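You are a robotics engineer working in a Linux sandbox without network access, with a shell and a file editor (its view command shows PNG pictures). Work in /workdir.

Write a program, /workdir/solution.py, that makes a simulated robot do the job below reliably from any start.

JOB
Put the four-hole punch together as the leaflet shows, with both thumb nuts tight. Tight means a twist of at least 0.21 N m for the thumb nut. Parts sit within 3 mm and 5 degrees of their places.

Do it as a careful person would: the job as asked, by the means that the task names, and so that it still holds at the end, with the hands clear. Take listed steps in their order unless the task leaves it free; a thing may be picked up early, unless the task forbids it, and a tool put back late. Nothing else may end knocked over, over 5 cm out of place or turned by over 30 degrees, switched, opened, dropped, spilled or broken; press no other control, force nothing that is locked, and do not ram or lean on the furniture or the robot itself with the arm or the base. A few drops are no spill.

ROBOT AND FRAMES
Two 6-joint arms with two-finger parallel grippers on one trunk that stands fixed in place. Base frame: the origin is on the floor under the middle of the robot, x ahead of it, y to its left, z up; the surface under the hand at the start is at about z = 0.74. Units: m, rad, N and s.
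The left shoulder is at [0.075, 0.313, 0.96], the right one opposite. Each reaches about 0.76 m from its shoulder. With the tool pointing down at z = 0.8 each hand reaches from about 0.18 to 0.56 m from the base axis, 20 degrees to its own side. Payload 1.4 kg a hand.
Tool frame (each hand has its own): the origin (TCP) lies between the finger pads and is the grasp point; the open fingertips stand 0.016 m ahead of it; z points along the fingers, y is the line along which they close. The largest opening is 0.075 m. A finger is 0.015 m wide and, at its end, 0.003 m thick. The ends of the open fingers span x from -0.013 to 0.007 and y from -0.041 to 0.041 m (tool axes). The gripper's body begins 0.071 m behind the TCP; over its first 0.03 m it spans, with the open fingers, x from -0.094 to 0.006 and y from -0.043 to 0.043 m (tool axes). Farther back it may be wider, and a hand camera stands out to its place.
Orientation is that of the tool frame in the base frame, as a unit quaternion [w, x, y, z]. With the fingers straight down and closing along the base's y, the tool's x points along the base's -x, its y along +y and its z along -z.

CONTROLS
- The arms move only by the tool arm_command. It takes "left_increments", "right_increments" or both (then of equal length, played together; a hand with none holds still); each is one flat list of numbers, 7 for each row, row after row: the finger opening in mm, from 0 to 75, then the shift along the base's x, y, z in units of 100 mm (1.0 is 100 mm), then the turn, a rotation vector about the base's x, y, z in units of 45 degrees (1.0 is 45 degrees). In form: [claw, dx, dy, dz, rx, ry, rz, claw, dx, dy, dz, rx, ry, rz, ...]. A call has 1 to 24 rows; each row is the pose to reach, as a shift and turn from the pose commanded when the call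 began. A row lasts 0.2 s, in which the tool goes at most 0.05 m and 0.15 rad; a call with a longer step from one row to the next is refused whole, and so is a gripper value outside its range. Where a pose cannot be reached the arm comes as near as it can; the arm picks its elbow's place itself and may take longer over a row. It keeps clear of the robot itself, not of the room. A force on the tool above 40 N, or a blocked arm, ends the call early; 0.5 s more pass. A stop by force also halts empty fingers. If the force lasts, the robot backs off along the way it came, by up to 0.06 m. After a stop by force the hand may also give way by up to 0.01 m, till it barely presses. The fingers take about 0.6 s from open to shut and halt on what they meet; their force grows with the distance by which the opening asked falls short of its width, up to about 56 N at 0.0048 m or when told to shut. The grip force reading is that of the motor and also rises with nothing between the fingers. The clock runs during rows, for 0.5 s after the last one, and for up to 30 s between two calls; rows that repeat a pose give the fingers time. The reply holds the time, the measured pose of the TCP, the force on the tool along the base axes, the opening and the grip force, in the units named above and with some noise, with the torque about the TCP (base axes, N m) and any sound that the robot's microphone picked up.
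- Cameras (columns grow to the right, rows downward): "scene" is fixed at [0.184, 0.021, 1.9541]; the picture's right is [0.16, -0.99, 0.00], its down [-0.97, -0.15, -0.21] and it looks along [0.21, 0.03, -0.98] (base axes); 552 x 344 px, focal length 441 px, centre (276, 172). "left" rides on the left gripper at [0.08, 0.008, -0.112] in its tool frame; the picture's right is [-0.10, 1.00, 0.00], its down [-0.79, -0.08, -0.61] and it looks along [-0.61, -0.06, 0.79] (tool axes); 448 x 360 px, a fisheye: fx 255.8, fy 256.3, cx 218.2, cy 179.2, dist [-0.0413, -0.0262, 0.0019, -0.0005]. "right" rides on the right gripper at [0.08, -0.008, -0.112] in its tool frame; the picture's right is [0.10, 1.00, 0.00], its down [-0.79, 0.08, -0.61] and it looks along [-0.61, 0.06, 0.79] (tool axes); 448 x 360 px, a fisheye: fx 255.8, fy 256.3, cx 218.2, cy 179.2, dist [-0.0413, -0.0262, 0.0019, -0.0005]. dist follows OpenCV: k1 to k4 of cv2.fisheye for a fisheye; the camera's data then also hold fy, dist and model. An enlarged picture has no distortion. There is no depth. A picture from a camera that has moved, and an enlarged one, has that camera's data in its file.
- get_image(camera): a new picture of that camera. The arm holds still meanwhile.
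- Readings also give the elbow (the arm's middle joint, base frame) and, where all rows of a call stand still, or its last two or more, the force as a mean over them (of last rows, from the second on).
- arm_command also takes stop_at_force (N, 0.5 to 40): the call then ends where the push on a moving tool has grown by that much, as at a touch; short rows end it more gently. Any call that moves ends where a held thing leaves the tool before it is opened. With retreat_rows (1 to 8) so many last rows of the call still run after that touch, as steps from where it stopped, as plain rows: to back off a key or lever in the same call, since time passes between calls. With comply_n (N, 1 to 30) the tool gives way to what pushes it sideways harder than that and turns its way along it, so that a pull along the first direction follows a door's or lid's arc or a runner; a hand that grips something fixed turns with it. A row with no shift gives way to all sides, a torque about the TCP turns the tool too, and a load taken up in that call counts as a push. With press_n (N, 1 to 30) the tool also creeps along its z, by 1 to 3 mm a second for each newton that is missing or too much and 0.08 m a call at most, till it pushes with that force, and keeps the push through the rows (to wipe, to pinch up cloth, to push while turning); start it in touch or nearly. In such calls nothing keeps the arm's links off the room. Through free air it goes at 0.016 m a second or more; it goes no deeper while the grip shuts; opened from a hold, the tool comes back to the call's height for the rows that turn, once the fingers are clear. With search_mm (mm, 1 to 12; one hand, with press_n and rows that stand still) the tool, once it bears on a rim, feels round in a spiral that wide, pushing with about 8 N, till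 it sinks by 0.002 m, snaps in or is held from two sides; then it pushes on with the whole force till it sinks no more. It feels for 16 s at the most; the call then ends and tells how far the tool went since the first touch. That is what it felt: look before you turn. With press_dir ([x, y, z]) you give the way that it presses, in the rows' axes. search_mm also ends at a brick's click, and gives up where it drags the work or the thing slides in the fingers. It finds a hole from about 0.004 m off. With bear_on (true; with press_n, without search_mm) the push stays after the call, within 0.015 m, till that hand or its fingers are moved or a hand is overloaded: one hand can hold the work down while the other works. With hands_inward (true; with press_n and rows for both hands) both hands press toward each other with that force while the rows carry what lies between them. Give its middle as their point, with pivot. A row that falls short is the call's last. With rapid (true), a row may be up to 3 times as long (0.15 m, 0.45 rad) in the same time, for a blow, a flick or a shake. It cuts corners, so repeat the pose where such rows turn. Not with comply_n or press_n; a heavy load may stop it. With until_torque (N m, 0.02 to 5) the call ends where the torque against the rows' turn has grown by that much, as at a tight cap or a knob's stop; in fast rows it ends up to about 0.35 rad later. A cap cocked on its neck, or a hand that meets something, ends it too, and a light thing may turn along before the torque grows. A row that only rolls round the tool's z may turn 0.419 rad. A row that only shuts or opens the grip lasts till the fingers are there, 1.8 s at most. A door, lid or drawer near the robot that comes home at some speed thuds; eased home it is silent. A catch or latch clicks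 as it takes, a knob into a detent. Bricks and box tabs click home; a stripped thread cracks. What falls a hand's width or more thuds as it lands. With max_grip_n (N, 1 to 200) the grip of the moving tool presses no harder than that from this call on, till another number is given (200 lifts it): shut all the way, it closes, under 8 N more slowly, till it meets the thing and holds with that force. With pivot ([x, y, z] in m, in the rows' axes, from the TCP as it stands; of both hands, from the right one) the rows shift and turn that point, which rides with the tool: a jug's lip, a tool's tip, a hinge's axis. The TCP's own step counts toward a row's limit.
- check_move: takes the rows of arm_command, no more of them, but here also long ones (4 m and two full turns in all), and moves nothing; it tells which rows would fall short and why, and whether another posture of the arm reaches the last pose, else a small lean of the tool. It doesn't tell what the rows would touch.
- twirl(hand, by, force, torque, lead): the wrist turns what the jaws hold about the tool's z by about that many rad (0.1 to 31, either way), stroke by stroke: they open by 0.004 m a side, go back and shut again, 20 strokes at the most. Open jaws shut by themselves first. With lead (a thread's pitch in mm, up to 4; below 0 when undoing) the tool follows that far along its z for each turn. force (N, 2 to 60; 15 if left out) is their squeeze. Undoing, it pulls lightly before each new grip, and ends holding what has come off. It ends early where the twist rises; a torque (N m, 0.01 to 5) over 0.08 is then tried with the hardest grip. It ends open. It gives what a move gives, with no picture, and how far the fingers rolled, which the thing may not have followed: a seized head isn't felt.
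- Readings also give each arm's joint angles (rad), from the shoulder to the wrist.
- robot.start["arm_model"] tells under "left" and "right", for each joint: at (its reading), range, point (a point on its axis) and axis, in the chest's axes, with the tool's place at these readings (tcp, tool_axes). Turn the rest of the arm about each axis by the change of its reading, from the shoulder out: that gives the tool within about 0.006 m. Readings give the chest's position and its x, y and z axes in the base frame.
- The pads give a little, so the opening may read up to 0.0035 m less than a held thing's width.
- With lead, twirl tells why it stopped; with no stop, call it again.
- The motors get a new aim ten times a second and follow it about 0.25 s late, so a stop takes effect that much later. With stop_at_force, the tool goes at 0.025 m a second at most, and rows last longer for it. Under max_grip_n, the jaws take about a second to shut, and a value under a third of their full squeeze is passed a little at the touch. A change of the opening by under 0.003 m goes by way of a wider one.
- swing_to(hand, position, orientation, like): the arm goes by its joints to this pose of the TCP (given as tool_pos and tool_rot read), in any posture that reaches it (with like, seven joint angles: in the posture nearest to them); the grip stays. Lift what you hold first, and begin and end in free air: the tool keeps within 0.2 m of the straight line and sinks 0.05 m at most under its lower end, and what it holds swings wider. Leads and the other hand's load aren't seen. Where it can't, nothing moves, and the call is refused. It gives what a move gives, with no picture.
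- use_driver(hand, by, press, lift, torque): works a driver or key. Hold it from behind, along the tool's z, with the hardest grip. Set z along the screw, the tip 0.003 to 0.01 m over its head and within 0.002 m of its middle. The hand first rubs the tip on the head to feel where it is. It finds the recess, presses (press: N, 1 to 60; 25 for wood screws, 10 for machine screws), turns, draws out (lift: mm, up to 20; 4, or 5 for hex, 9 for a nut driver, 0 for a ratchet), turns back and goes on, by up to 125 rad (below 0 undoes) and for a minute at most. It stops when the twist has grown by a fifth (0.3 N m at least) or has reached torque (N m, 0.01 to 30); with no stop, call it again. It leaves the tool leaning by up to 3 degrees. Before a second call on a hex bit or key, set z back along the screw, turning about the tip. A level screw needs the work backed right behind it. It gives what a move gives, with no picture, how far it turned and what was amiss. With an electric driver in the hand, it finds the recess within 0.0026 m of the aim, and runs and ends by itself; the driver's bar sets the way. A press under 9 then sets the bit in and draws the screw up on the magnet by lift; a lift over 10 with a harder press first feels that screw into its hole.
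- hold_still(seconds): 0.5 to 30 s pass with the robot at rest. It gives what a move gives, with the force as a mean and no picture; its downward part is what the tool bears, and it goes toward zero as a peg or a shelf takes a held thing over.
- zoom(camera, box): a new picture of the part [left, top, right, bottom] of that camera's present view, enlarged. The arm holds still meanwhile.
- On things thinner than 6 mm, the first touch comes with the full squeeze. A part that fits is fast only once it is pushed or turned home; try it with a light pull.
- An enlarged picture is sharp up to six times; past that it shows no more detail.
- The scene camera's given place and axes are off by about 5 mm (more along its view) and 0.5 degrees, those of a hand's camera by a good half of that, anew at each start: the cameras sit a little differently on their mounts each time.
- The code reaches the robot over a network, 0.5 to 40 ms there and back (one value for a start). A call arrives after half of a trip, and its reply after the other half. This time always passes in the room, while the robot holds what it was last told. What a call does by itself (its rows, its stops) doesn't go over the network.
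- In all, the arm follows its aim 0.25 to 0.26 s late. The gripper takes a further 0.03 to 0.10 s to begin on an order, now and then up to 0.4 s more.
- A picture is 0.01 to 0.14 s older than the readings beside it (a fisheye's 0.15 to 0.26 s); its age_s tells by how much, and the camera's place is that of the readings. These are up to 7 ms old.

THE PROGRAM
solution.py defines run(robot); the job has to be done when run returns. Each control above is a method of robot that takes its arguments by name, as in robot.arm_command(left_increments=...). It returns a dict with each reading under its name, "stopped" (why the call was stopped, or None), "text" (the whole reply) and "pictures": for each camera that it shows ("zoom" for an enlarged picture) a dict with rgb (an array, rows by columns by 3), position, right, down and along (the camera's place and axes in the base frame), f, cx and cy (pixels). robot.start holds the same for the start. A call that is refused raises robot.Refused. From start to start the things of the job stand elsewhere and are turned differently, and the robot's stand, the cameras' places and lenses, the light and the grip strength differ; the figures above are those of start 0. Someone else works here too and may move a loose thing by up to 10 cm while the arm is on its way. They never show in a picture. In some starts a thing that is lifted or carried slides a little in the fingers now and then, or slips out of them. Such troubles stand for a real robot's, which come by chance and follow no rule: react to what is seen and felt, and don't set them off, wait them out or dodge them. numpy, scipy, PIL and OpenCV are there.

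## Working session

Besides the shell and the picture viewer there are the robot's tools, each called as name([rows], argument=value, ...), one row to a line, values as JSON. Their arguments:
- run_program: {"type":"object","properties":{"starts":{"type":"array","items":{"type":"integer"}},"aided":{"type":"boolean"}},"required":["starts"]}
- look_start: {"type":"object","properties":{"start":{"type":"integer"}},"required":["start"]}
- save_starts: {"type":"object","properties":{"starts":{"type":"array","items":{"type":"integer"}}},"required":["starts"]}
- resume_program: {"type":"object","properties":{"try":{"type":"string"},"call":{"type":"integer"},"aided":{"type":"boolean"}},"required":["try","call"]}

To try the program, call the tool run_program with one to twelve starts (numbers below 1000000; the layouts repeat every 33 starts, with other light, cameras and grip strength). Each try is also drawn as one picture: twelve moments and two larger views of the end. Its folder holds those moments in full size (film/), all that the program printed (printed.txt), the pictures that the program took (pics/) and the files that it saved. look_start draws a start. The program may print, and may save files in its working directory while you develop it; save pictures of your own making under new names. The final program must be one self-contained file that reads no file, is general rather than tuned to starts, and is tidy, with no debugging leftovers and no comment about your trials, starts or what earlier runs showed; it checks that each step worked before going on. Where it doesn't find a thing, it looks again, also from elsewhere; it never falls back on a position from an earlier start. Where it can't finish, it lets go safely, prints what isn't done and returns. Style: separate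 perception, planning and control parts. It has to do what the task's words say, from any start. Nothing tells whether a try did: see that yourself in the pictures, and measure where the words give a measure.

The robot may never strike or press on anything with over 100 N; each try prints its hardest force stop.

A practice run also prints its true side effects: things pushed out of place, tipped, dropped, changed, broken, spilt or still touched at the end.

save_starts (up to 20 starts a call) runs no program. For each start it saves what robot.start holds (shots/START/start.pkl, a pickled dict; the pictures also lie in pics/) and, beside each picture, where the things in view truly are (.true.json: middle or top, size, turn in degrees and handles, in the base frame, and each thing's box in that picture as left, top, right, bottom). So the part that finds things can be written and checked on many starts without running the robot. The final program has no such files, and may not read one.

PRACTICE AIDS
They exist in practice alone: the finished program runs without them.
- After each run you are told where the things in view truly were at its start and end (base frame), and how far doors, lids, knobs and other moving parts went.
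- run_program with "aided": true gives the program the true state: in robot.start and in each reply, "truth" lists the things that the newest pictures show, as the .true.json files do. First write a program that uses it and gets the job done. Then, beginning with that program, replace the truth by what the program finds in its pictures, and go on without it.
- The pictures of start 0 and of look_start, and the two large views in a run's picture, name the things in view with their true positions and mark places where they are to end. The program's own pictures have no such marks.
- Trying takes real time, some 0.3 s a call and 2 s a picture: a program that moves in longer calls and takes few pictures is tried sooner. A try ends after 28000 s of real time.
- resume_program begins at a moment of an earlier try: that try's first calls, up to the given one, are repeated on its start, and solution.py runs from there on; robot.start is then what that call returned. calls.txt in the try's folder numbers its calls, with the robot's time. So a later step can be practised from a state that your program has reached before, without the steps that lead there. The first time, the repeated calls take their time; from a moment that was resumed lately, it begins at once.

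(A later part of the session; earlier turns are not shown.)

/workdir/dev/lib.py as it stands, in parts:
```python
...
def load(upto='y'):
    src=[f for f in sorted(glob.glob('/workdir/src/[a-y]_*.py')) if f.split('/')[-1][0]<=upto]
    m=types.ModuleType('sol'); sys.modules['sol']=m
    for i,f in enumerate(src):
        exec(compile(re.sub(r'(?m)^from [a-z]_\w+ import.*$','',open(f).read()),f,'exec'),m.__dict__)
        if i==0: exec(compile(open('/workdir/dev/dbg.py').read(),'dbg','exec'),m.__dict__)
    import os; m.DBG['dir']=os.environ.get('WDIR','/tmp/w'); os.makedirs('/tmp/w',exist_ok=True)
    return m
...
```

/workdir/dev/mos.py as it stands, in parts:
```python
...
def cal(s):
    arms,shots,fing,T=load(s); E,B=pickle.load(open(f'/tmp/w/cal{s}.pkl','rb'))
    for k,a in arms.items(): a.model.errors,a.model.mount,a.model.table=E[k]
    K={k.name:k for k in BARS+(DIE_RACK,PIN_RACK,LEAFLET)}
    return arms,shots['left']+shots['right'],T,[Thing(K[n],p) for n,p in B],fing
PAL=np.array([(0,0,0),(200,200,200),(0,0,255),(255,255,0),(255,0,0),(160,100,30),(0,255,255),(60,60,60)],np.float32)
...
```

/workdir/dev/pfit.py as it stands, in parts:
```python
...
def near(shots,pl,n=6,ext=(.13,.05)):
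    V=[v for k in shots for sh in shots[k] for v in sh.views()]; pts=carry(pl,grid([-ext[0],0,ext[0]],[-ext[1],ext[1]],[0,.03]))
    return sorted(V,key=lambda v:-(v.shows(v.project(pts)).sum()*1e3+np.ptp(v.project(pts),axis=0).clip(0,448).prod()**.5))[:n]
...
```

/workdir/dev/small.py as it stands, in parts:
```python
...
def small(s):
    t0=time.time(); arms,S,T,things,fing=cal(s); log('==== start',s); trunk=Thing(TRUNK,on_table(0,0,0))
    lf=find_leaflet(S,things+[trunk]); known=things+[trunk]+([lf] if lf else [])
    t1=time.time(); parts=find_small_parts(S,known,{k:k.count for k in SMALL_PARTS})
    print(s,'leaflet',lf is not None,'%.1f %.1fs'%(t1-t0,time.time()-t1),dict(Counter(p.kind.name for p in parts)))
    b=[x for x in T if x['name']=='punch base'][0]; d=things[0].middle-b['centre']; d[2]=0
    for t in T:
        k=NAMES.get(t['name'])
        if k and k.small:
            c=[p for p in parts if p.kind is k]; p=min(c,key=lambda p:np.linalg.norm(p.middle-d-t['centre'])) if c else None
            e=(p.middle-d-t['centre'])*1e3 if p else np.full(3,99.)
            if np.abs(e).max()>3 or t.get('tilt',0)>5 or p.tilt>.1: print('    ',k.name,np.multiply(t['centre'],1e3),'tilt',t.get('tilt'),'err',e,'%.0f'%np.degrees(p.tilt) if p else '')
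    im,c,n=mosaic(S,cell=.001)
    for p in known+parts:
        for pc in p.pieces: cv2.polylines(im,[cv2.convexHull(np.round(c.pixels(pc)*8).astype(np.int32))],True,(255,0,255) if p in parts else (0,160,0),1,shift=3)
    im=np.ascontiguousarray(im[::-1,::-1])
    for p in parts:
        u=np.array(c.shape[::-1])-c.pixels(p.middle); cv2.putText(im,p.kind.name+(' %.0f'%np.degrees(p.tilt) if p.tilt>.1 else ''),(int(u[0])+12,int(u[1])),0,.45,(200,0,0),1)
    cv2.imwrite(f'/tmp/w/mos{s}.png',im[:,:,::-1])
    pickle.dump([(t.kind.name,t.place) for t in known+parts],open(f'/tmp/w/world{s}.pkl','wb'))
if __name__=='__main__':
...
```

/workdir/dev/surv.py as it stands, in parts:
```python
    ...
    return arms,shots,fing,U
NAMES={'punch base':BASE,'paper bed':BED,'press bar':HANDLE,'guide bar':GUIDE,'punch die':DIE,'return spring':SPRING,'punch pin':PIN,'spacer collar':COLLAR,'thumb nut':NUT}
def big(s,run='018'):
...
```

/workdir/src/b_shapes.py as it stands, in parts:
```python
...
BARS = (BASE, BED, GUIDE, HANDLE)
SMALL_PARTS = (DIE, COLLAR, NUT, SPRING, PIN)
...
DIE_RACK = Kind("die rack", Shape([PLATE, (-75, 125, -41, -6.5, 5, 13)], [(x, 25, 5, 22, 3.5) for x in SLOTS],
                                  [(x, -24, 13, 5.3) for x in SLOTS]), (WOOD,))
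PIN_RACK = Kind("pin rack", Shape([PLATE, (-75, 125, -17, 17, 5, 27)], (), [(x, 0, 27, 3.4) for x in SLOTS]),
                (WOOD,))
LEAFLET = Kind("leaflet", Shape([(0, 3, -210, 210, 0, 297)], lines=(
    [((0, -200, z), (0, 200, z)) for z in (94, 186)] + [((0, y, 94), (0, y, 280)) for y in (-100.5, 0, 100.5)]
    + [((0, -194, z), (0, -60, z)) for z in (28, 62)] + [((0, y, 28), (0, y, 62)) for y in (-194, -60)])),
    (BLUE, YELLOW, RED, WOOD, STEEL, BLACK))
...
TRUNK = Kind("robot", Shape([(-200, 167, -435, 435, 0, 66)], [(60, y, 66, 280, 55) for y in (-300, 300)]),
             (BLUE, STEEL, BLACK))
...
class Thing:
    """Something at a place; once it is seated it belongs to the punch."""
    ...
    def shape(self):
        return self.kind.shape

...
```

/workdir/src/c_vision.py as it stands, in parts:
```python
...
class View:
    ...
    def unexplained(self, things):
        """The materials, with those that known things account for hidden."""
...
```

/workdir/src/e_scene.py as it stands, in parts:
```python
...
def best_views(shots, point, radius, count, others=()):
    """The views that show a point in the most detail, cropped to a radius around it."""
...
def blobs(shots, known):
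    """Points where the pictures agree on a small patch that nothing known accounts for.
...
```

```bash
cd /workdir && cat > dev/miss.py <<'EOF'
from mos import *
KN={k.name:k for k in BARS+SMALL_PARTS+(DIE_RACK,PIN_RACK,LEAFLET,TRUNK)}
def world(s): return [Thing(KN[n],p) for n,p in pickle.load(open(f'/tmp/w/world{s}.pkl','rb'))]
rows=[]
for s in map(int,sys.argv[1:]):
    arms,S,T,things,fing=cal(s); W=world(s); parts=[w for w in W if w.kind.small]; known=[w for w in W if not w.kind.small]
    b=[x for x in T if x['name']=='punch base'][0]; d=things[0].middle-b['centre']; d[2]=0
    B=blobs(S,known)
    for t in T:
        k=NAMES.get(t['name'])
        if k and k.small:
            P=np.array(t['centre'])+d
            if not any(p.kind is k and np.linalg.norm(p.middle-P)<.008 for p in parts):
                V=best_views(S,P,.04,3,known); near=[(i,'%.2f'%b[0],(b[1]-P)*1e3,b[2][0].name) for i,b in enumerate(B) if np.linalg.norm(b[1]-P)<.032]
                print(len(rows),s,k.name,P*1e3,t.get('tilt'),near[:3])
                ims=[cv2.resize(v.rgb,(130,130)) for v in V]+[cv2.resize(PAL[v.unexplained(known)].astype(np.uint8),(130,130),interpolation=0) for v in V]
                im=np.hstack(ims); im=np.pad(im,((0,2),(0,784-im.shape[1]),(0,0))); cv2.putText(im,str(len(rows)),(3,14),0,.5,(255,0,0),1); rows.append(im)
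if len(rows)%2: rows.append(rows[0]*0)
n=len(rows)//2; cv2.imwrite('/tmp/w/miss.png',np.hstack([np.vstack(rows[:n]),np.vstack(rows[n:])])[:,:,::-1])
EOF
cd dev; OMP_NUM_THREADS=1 python3 miss.py 0 2 7 10 16 17 18
```

```text
0 0 pin [ 560.6 -397.7  750. ] 73 [(15, '0.54', array([-1.6, 17.7, 13. ]), 'collar'), (81, '0.24', array([-1.6, 14.7,  7. ]), 'die')]
1 0 pin [ 482.6 -281.7  755. ] 57 [(12, '0.66', array([ 1.4, 15.7, 16. ]), 'collar'), (49, '0.30', array([ 1.4, 30.7,  2. ]), 'die')]
2 2 pin [ 676.2 -467.1  764. ] 0 [(7, '0.71', array([ 5.8, -2.9, 19. ]), 'collar')]
3 2 die [401.2 342.9 749. ] 90 [(20, '0.49', array([-4.2,  3.1,  8. ]), 'die'), (212, '0.20', array([-10.2, -20.9,  14. ]), 'collar'), (217, '0.20', array([-1.2, -5.9, -3. ]), 'collar')]
4 7 pin [ 399.2 -403.9  770. ] 0 [(9, '0.67', array([-2.2, -3.1, 20. ]), 'collar')]
5 10 pin [ 579.8 -320.   764. ] 0 [(6, '0.71', array([ 3.2, -0. , 19. ]), 'collar')]
6 10 die [529.8  11.  748. ] 0 [(21, '0.49', array([-0.8, -1. ,  9. ]), 'die')]
7 10 pin [ 275.8 -401.   764. ] 180 [(4, '0.75', array([  1.2,  -0. , -18. ]), 'collar')]
8 16 die [336.9 171.3 750. ] 99 [(16, '0.54', array([3.1, 3.7, 2. ]), 'die')]
9 16 pin [ 293.9 -652.7  770. ] 0 [(8, '0.63', array([ 4.1, -3.3, 20. ]), 'collar'), (132, '0.22', array([-1.9, -3.3, 20. ]), 'die')]
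10 17 die [610.6 347.2 748. ] 0 [(13, '0.67', array([-0.6, -1.2,  9. ]), 'die')]
11 17 pin [ 350.6 -376.8  770. ] 0 [(11, '0.68', array([-1.6, -3.2, 20. ]), 'collar'), (88, '0.27', array([-4.6,  2.8, 20. ]), 'die')]
12 17 pin [ 475.6 -323.8  770. ] 0 [(22, '0.54', array([-0.6, -5.2, 20. ]), 'collar')]
13 18 spring [475.7 250.5 747. ] 90 [(6, '0.77', array([-0.7,  5.5,  5. ]), 'thumb nut')]
14 18 pin [ 649.7 -105.5  764. ] 0 [(12, '0.72', array([ 2.3,  1.5, 19. ]), 'collar')]
15 18 die [454.7 359.5 754. ] 0 [(10, '0.73', array([-0.7,  1.5,  9. ]), 'die')]
```

View /tmp/w/miss.png

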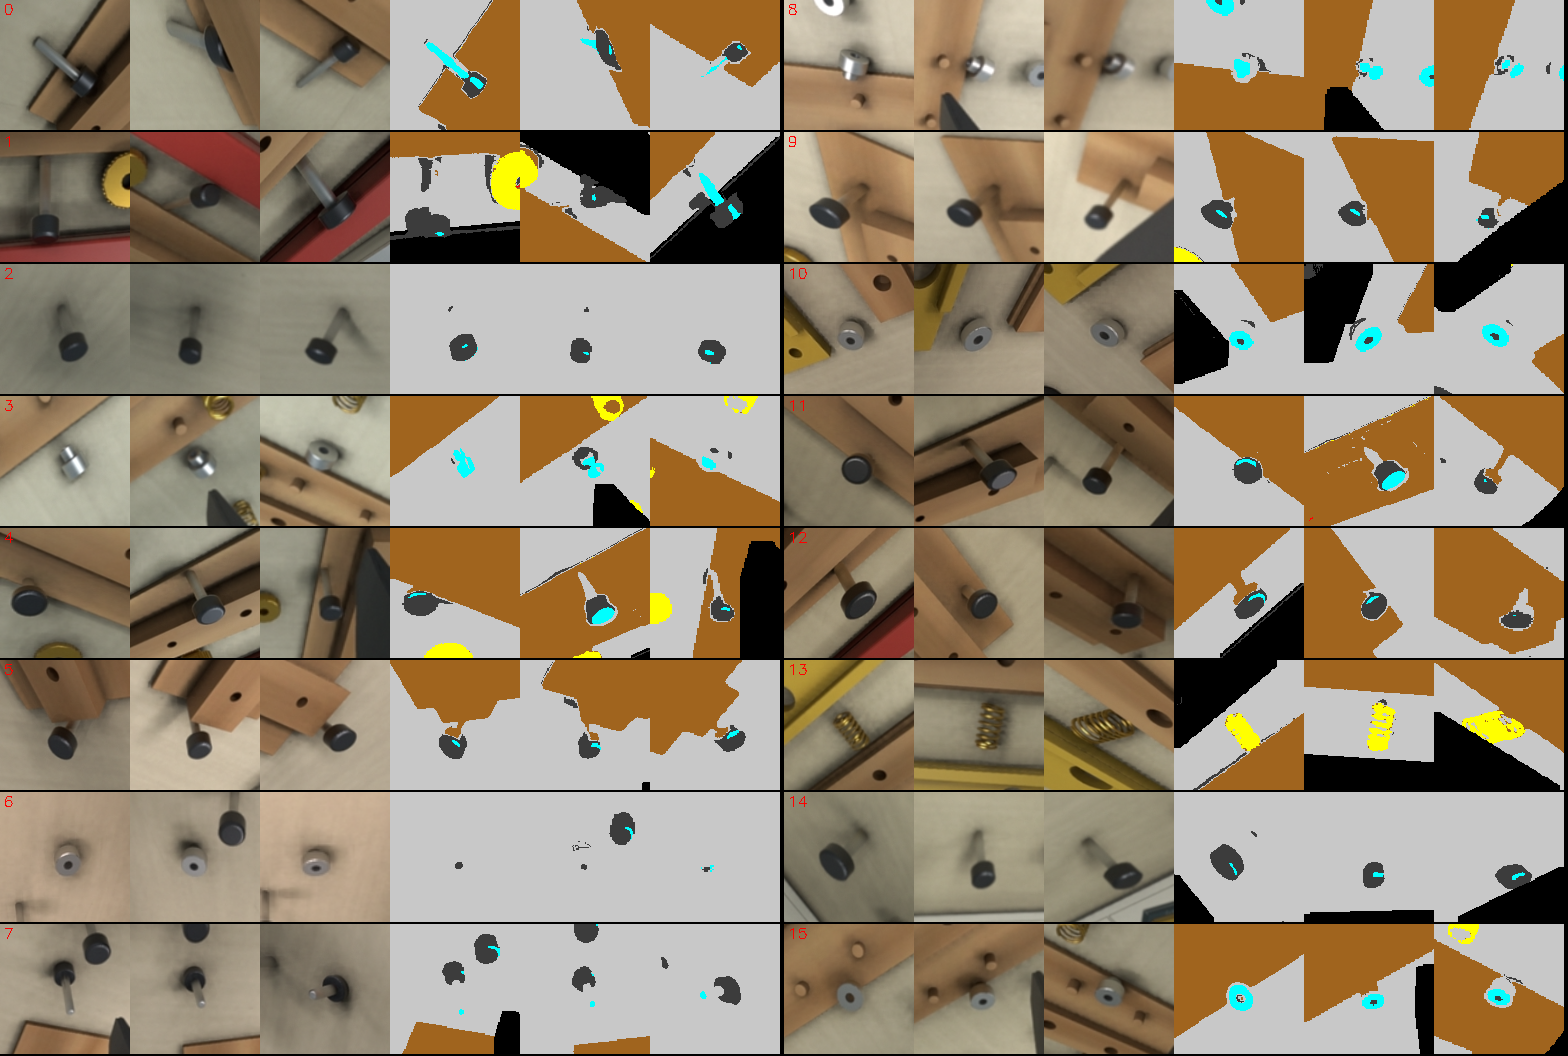

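```bash
cd /workdir && for s in 0 2 7 10 16 17 18; do echo == $s; grep blob /tmp/w/$s/log.txt | awk '$5>0.47' | cut -c17- | grep -vE "OK (thumb nut t0|spring t0|collar t0)" | sed 's/thumb nut/nut/g' | cut -c6-130; done
```

```text
== 0
0.84 [ 661. -401.    6.] 4 OK pin t180 167 c0.46 e0.57 | die t180 -6 c0.01 e0.48 | die t0 -58 c-0.02 e0.37
0.73 [385. 385.  23.] 4 OK die t0 111 c0.38 e0.48 | die t180 29 c0.26 e0.39
0.73 [304. 421.  17.] 4 OK die t0 235 c0.56 e0.56 | die t180 153 c0.54 e0.41
0.67 [ 493. -473.   43.] 4 OK pin t0 200 c0.45 e0.59 | die t0 -137 c-0.06 e0.24 | die t180 -155 c-0.14 e0.23
0.66 [ 484. -266.   31.] 4 -- die t0 -51 c0.19 e0.19 | pin t180 -57 c0.43 e0.16 | die t180 -69 c0.18 e0.18
0.65 [589. 121.  17.] 4 OK die t0 95 c0.32 e0.43 | die t12 90 c0.34 e0.45 | die t14 89 c0.34 e0.45
0.59 [337. 298.   6.] 4 -- die t0 -69 c0.01 e0.32 | die t180 -93 c0.01 e0.26 | pin t180 -137 c0.06 e0.19
0.54 [ 559. -380.   23.] 4 -- pin t105 -30 c0.20 e0.37 | pin t101 -34 c0.25 e0.35 | pin t61 -34 c0.22 e0.34
0.52 [415. 295.  12.] 4 -- die t0 -51 c0.01 e0.37 | die t180 -80 c0.01 e0.29 | pin t180 -104 c0.12 e0.24
0.50 [574. 295.  12.] 4 -- die t0 -43 c0.01 e0.38 | die t180 -89 c0.01 e0.27 | pin t0 -99 c0.05 e0.26
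0.50 [ 487. -236.   43.] 4 -- die t180 18 c0.06 e0.51 | die t0 -92 c0.05 e0.23 | pin t180 -187 c0.16 e0.05
== 2
0.81 [ 361. -389.   12.] 4 OK nut t39 476 c0.76 e0.55 | nut t24 395 c0.63 e0.44 | nut t0 358 c0.55 e0.41
0.75 [ 241. -395.   43.] 4 OK pin t0 244 c0.54 e0.55 | die t0 -147 c-0.07 e0.23 | die t180 -151 c-0.07 e0.22
0.72 [ 541. -197.   43.] 4 OK pin t0 169 c0.43 e0.53 | pin t24 118 c0.49 e0.42 | pin t22 105 c0.46 e0.42
0.71 [ 682. -470.   43.] 4 OK pin t53 186 c0.61 e0.56 | pin t0 150 c0.41 e0.50 | pin t26 133 c0.46 e0.47
0.68 [ 652. -368.   43.] 4 OK pin t0 141 c0.33 e0.54 | die t0 -142 c-0.07 e0.24 | die t180 -159 c-0.15 e0.23
0.59 [325. 106.  12.] 4 OK die t0 141 c0.49 e0.44 | die t22 117 c0.51 e0.44 | die t10 115 c0.45 e0.46
0.59 [250. -32.  17.] 4 OK die t0 185 c0.53 e0.47 | die t180 165 c0.51 e0.46
0.59 [439. 796.  17.] 3 -- die t0 138 c0.89 e0.09 | die t180 95 c0.81 e0.06
0.56 [466. 796.  17.] 2 -- die t0 148 c0.90 e0.08 | die t180 97 c0.79 e0.06
0.56 [292. 166.  17.] 4 OK die t0 171 c0.47 e0.48 | die t180 131 c0.44 e0.44
0.51 [184. -14.  23.] 4 -- die t0 -28 c0.34 e0.10 | die t180 -32 c0.33 e0.10
0.49 [397. 346.  17.] 4 -- die t86 5 c0.25 e0.36 | die t87 -1 c0.24 e0.35 | die t0 -2 c0.25 e0.29
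0.49 [ 856. -452.   50.] 3 -- die t0 -228 c-0.10 e0.02 | die t180 -231 c-0.10 e0.02
0.49 [856. 382.  43.] 3 -- die t0 -220 c-0.10 e0.08 | die t180 -228 c-0.10 e0.04
0.48 [184. 175.   6.] 4 -- die t0 136 c0.70 e0.06 | die t180 132 c0.70 e0.07
0.48 [181. 331.  23.] 4 -- die t0 14 c0.38 e0.13 | die t180 10 c0.38 e0.13
== 7
0.73 [ 421. -311.   12.] 4 -- nut t27 528 c0.83 e0.40 | nut t22 487 c0.78 e0.36 | nut t0 449 c0.75 e0.29
0.70 [ 661. -341.   43.] 4 OK pin t0 146 c0.39 e0.54 | die t180 -169 c-0.15 e0.22 | die t0 -171 c-0.15 e0.21
0.69 [595. 220.  17.] 4 OK die t0 121 c0.43 e0.43 | die t9 112 c0.45 e0.43 | die t14 104 c0.45 e0.41
0.67 [ 397. -407.   50.] 4 -- pin t0 47 c0.29 e0.41 | pin t24 0 c0.32 e0.34 | pin t22 -1 c0.38 e0.31
0.59 [ 715. -329.   43.] 4 OK pin t0 90 c0.28 e0.48 | pin t56 86 c0.41 e0.48 | pin t23 72 c0.34 e0.43
0.57 [ 760. -251.   43.] 4 OK pin t0 97 c0.27 e0.48 | pin t57 78 c0.45 e0.46 | pin t56 77 c0.48 e0.43
0.56 [445. 286.   6.] 4 -- die t0 -56 c0.01 e0.35 | die t180 -88 c0.01 e0.27 | pin t0 -100 c0.05 e0.27
0.55 [616.  46.  12.] 4 OK die t0 166 c0.37 e0.54 | die t180 113 c0.38 e0.42
0.54 [364. 286.   6.] 4 -- die t0 -49 c0.01 e0.37 | die t180 -96 c0.01 e0.25 | pin t180 -142 c0.05 e0.19
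0.54 [364. 289.   6.] 4 -- die t0 -45 c0.01 e0.38 | die t180 -86 c0.01 e0.28 | pin t180 -139 c0.05 e0.19
0.52 [652. 460.  17.] 4 OK die t0 154 c0.41 e0.53 | die t180 119 c0.41 e0.42
0.51 [604. 286.   6.] 4 -- die t0 -64 c0.01 e0.33 | die t180 -91 c0.01 e0.26 | pin t180 -125 c0.09 e0.20
== 10
0.75 [ 277. -401.    6.] 4 -- pin t180 87 c0.49 e0.44 | die t180 -14 c0.06 e0.41 | pin t141 -21 c0.35 e0.30
0.71 [ 583. -320.   43.] 4 -- pin t0 52 c0.07 e0.55 | pin t24 -2 c0.20 e0.39 | pin t54 -69 c0.24 e0.30
0.71 [499. -38.  43.] 4 OK pin t0 150 c0.28 e0.61 | die t180 -162 c-0.15 e0.22 | die t0 -169 c-0.10 e0.19
0.70 [361. 415.  23.] 4 OK die t0 145 c0.44 e0.50 | die t180 59 c0.41 e0.33
0.68 [235. 103.  17.] 4 OK die t0 174 c0.47 e0.50 | die t180 133 c0.41 e0.48
0.66 [ 229. -413.   43.] 4 OK pin t0 207 c0.50 e0.52 | pin t26 134 c0.55 e0.40 | pin t25 114 c0.51 e0.38
0.65 [619. 388.  17.] 4 OK die t0 127 c0.37 e0.47 | die t180 102 c0.35 e0.43
0.57 [856. 355.  23.] 4 -- die t0 88 c0.65 e0.17 | die t180 -43 c0.26 e0.19
0.54 [856. 463.  23.] 3 -- die t0 12 c0.36 e0.22 | die t180 -44 c0.20 e0.23
0.54 [856. 217.  23.] 4 -- die t0 -108 c0.13 e0.15 | die t180 -127 c0.04 e0.16
0.52 [856. 499.  23.] 4 -- die t0 45 c0.43 e0.21 | die t180 -18 c0.26 e0.23
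0.50 [856. 568.  23.] 4 -- die t0 81 c0.53 e0.22 | die t180 -15 c0.28 e0.22
0.50 [856. 427.  23.] 4 -- die t0 12 c0.39 e0.20 | die t180 -49 c0.21 e0.21
0.49 [529.  10.  17.] 4 -- die t0 -4 c-0.01 e0.50 | die t180 -57 c-0.05 e0.40
0.48 [ 811. -206.   50.] 4 -- pin t0 -131 c0.19 e0.12 | die t0 -218 c-0.07 e0.01 | die t180 -219 c-0.07 e0.01
0.48 [856. 187.  23.] 4 -- die t0 -110 c0.23 e0.07 | die t180 -152 c0.09 e0.08
== 16
0.70 [ 460. -347.   43.] 4 OK pin t0 124 c0.27 e0.56 | die t0 -123 c-0.08 e0.29 | die t180 -141 c-0.12 e0.24
0.69 [ 640. -626.   43.] 4 OK pin t0 185 c0.36 e0.55 | die t0 -160 c-0.07 e0.20 | die t180 -175 c-0.13 e0.20
0.68 [367. -83.  17.] 4 OK die t0 159 c0.44 e0.52 | die t180 120 c0.45 e0.43 | collar t0 -189 c-0.31 e0.43
0.63 [ 298. -656.   50.] 4 -- pin t0 96 c0.18 e0.56 | pin t24 19 c0.21 e0.43 | pin t56 11 c0.24 e0.44
0.62 [ 250. -437.   43.] 4 OK pin t0 170 c0.33 e0.61 | die t0 -53 c0.00 e0.39 | die t180 -86 c-0.02 e0.33
0.60 [ 856. -479.   23.] 4 -- die t0 -143 c-0.02 e0.19 | die t180 -173 c-0.04 e0.13 | pin t0 -201 c0.08 e0.03
0.58 [337. 217.  17.] 4 OK die t0 153 c0.49 e0.42 | die t13 150 c0.51 e0.47 | die t28 150 c0.51 e0.45
0.56 [607.  88.  12.] 4 OK die t0 138 c0.39 e0.45 | die t13 116 c0.38 e0.46 | die t24 109 c0.40 e0.42
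0.54 [340. 175.  12.] 4 -- die t0 -2 c0.21 e0.30 | die t180 -4 c0.18 e0.33 | die t97 -13 c0.19 e0.34
0.48 [ 808. -137.   50.] 4 -- pin t0 -69 c0.29 e0.17 | die t180 -209 c-0.12 e0.09 | die t0 -213 c-0.12 e0.07
0.48 [ 856. -248.   31.] 4 -- die t0 -144 c-0.00 e0.17 | die t180 -159 c-0.03 e0.16
== 17
0.73 [ 316. -437.   43.] 4 OK pin t0 180 c0.37 e0.57 | die t0 -168 c-0.10 e0.20 | die t180 -171 c-0.13 e0.19
0.73 [319. 535.  17.] 4 OK die t0 233 c0.59 e0.59 | die t180 176 c0.59 e0.48
0.72 [ 547. -404.   43.] 4 OK pin t0 201 c0.38 e0.61 | die t0 -122 c-0.05 e0.27 | die t180 -147 c-0.10 e0.22
0.70 [457.  97.  17.] 4 OK die t0 186 c0.49 e0.52 | die t180 138 c0.48 e0.43
0.68 [ 349. -380.   50.] 4 -- pin t0 32 c0.16 e0.47 | pin t24 -27 c0.19 e0.38 | pin t25 -48 c0.16 e0.36
0.67 [610. 346.  17.] 4 -- die t0 93 c0.38 e0.39 | die t180 73 c0.37 e0.35 | die t12 59 c0.39 e0.35
0.66 [607.  94.  12.] 4 OK die t0 182 c0.44 e0.52 | die t180 120 c0.40 e0.41
0.61 [766. 220.  23.] 4 -- die t0 -167 c-0.03 e0.12 | die t180 -170 c-0.02 e0.12 | pin t0 -244 c-0.00 e0.04
0.60 [754. 235.  31.] 4 -- die t0 -177 c-0.04 e0.12 | die t180 -189 c-0.05 e0.10 | pin t0 -253 c-0.02 e0.03
0.60 [733. 256.  43.] 4 -- die t0 -176 c-0.08 e0.13 | die t180 -178 c-0.08 e0.12 | pin t0 -211 c0.03 e0.06
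0.59 [787. 199.  12.] 4 -- die t0 -157 c0.00 e0.11 | die t180 -160 c-0.01 e0.11 | pin t180 -174 c0.12 e0.11
0.58 [772. 208.  17.] 4 -- die t180 -155 c-0.02 e0.14 | die t0 -161 c-0.02 e0.12 | pin t180 -206 c0.04 e0.09
0.58 [796. 190.   6.] 4 -- die t0 -155 c0.01 e0.11 | die t180 -160 c0.01 e0.10 | pin t180 -175 c0.10 e0.10
0.55 [331. 295.   6.] 4 -- die t0 -60 c0.01 e0.34 | die t180 -90 c0.01 e0.27 | pin t180 -134 c0.07 e0.19
0.54 [ 475. -329.   50.] 4 -- pin t0 -18 c0.01 e0.47 | die t0 -209 c-0.24 e0.23 | die t180 -235 c-0.29 e0.20
0.50 [571. 289.  12.] 4 -- die t0 -38 c0.01 e0.39 | die t180 -90 c0.01 e0.27 | pin t0 -103 c0.07 e0.23
0.48 [838. 199.   6.] 4 -- die t0 -161 c-0.03 e0.12 | die t180 -163 c-0.03 e0.12 | pin t180 -239 c-0.08 e0.07
== 18
0.83 [616. 331.  12.] 4 OK collar t25 265 c0.60 e0.53 | collar t22 251 c0.54 e0.54 | collar t0 202 c0.46 e0.41
0.79 [ 631. -434.   43.] 4 OK pin t0 114 c0.31 e0.49 | pin t52 80 c0.45 e0.43 | pin t28 69 c0.40 e0.38
0.77 [475. 256.  12.] 4 -- spring t0 185 c0.48 e0.22
0.77 [439. 454.  17.] 4 OK die t0 207 c0.55 e0.54 | die t180 135 c0.52 e0.42
0.75 [520. 448.  17.] 4 OK die t0 177 c0.52 e0.51 | die t180 121 c0.50 e0.40
0.73 [454. 361.  23.] 4 -- die t0 59 c0.36 e0.38 | die t18 48 c0.40 e0.37 | die t10 42 c0.37 e0.38
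0.73 [ 568. -209.   43.] 4 OK pin t0 146 c0.33 e0.54 | die t0 -147 c-0.07 e0.22 | die t180 -159 c-0.12 e0.21
0.72 [ 652. -104.   43.] 4 OK pin t54 162 c0.61 e0.49 | pin t26 146 c0.54 e0.42 | pin t52 134 c0.56 e0.45
0.70 [ 640. -188.   43.] 4 OK pin t0 89 c0.30 e0.45 | pin t24 73 c0.39 e0.42 | pin t53 55 c0.40 e0.43
0.66 [661. -41.  12.] 4 OK die t0 157 c0.38 e0.51 | die t180 98 c0.34 e0.41
0.59 [481. 190.  50.] 4 -- spring t0 -38 c0.00 e0.13
0.56 [505. 796.  12.] 3 -- die t0 187 c0.96 e0.06 | die t180 174 c0.94 e0.06
0.53 [661. 796.  12.] 2 -- die t0 157 c0.97 e0.06 | die t180 156 c0.96 e0.05
0.53 [571. 796.  12.] 3 -- die t0 153 c0.95 e0.07 | die t180 142 c0.92 e0.06
0.52 [475. 796.  12.] 4 -- die t0 178 c0.97 e0.05 | die t180 153 c0.92 e0.05
```

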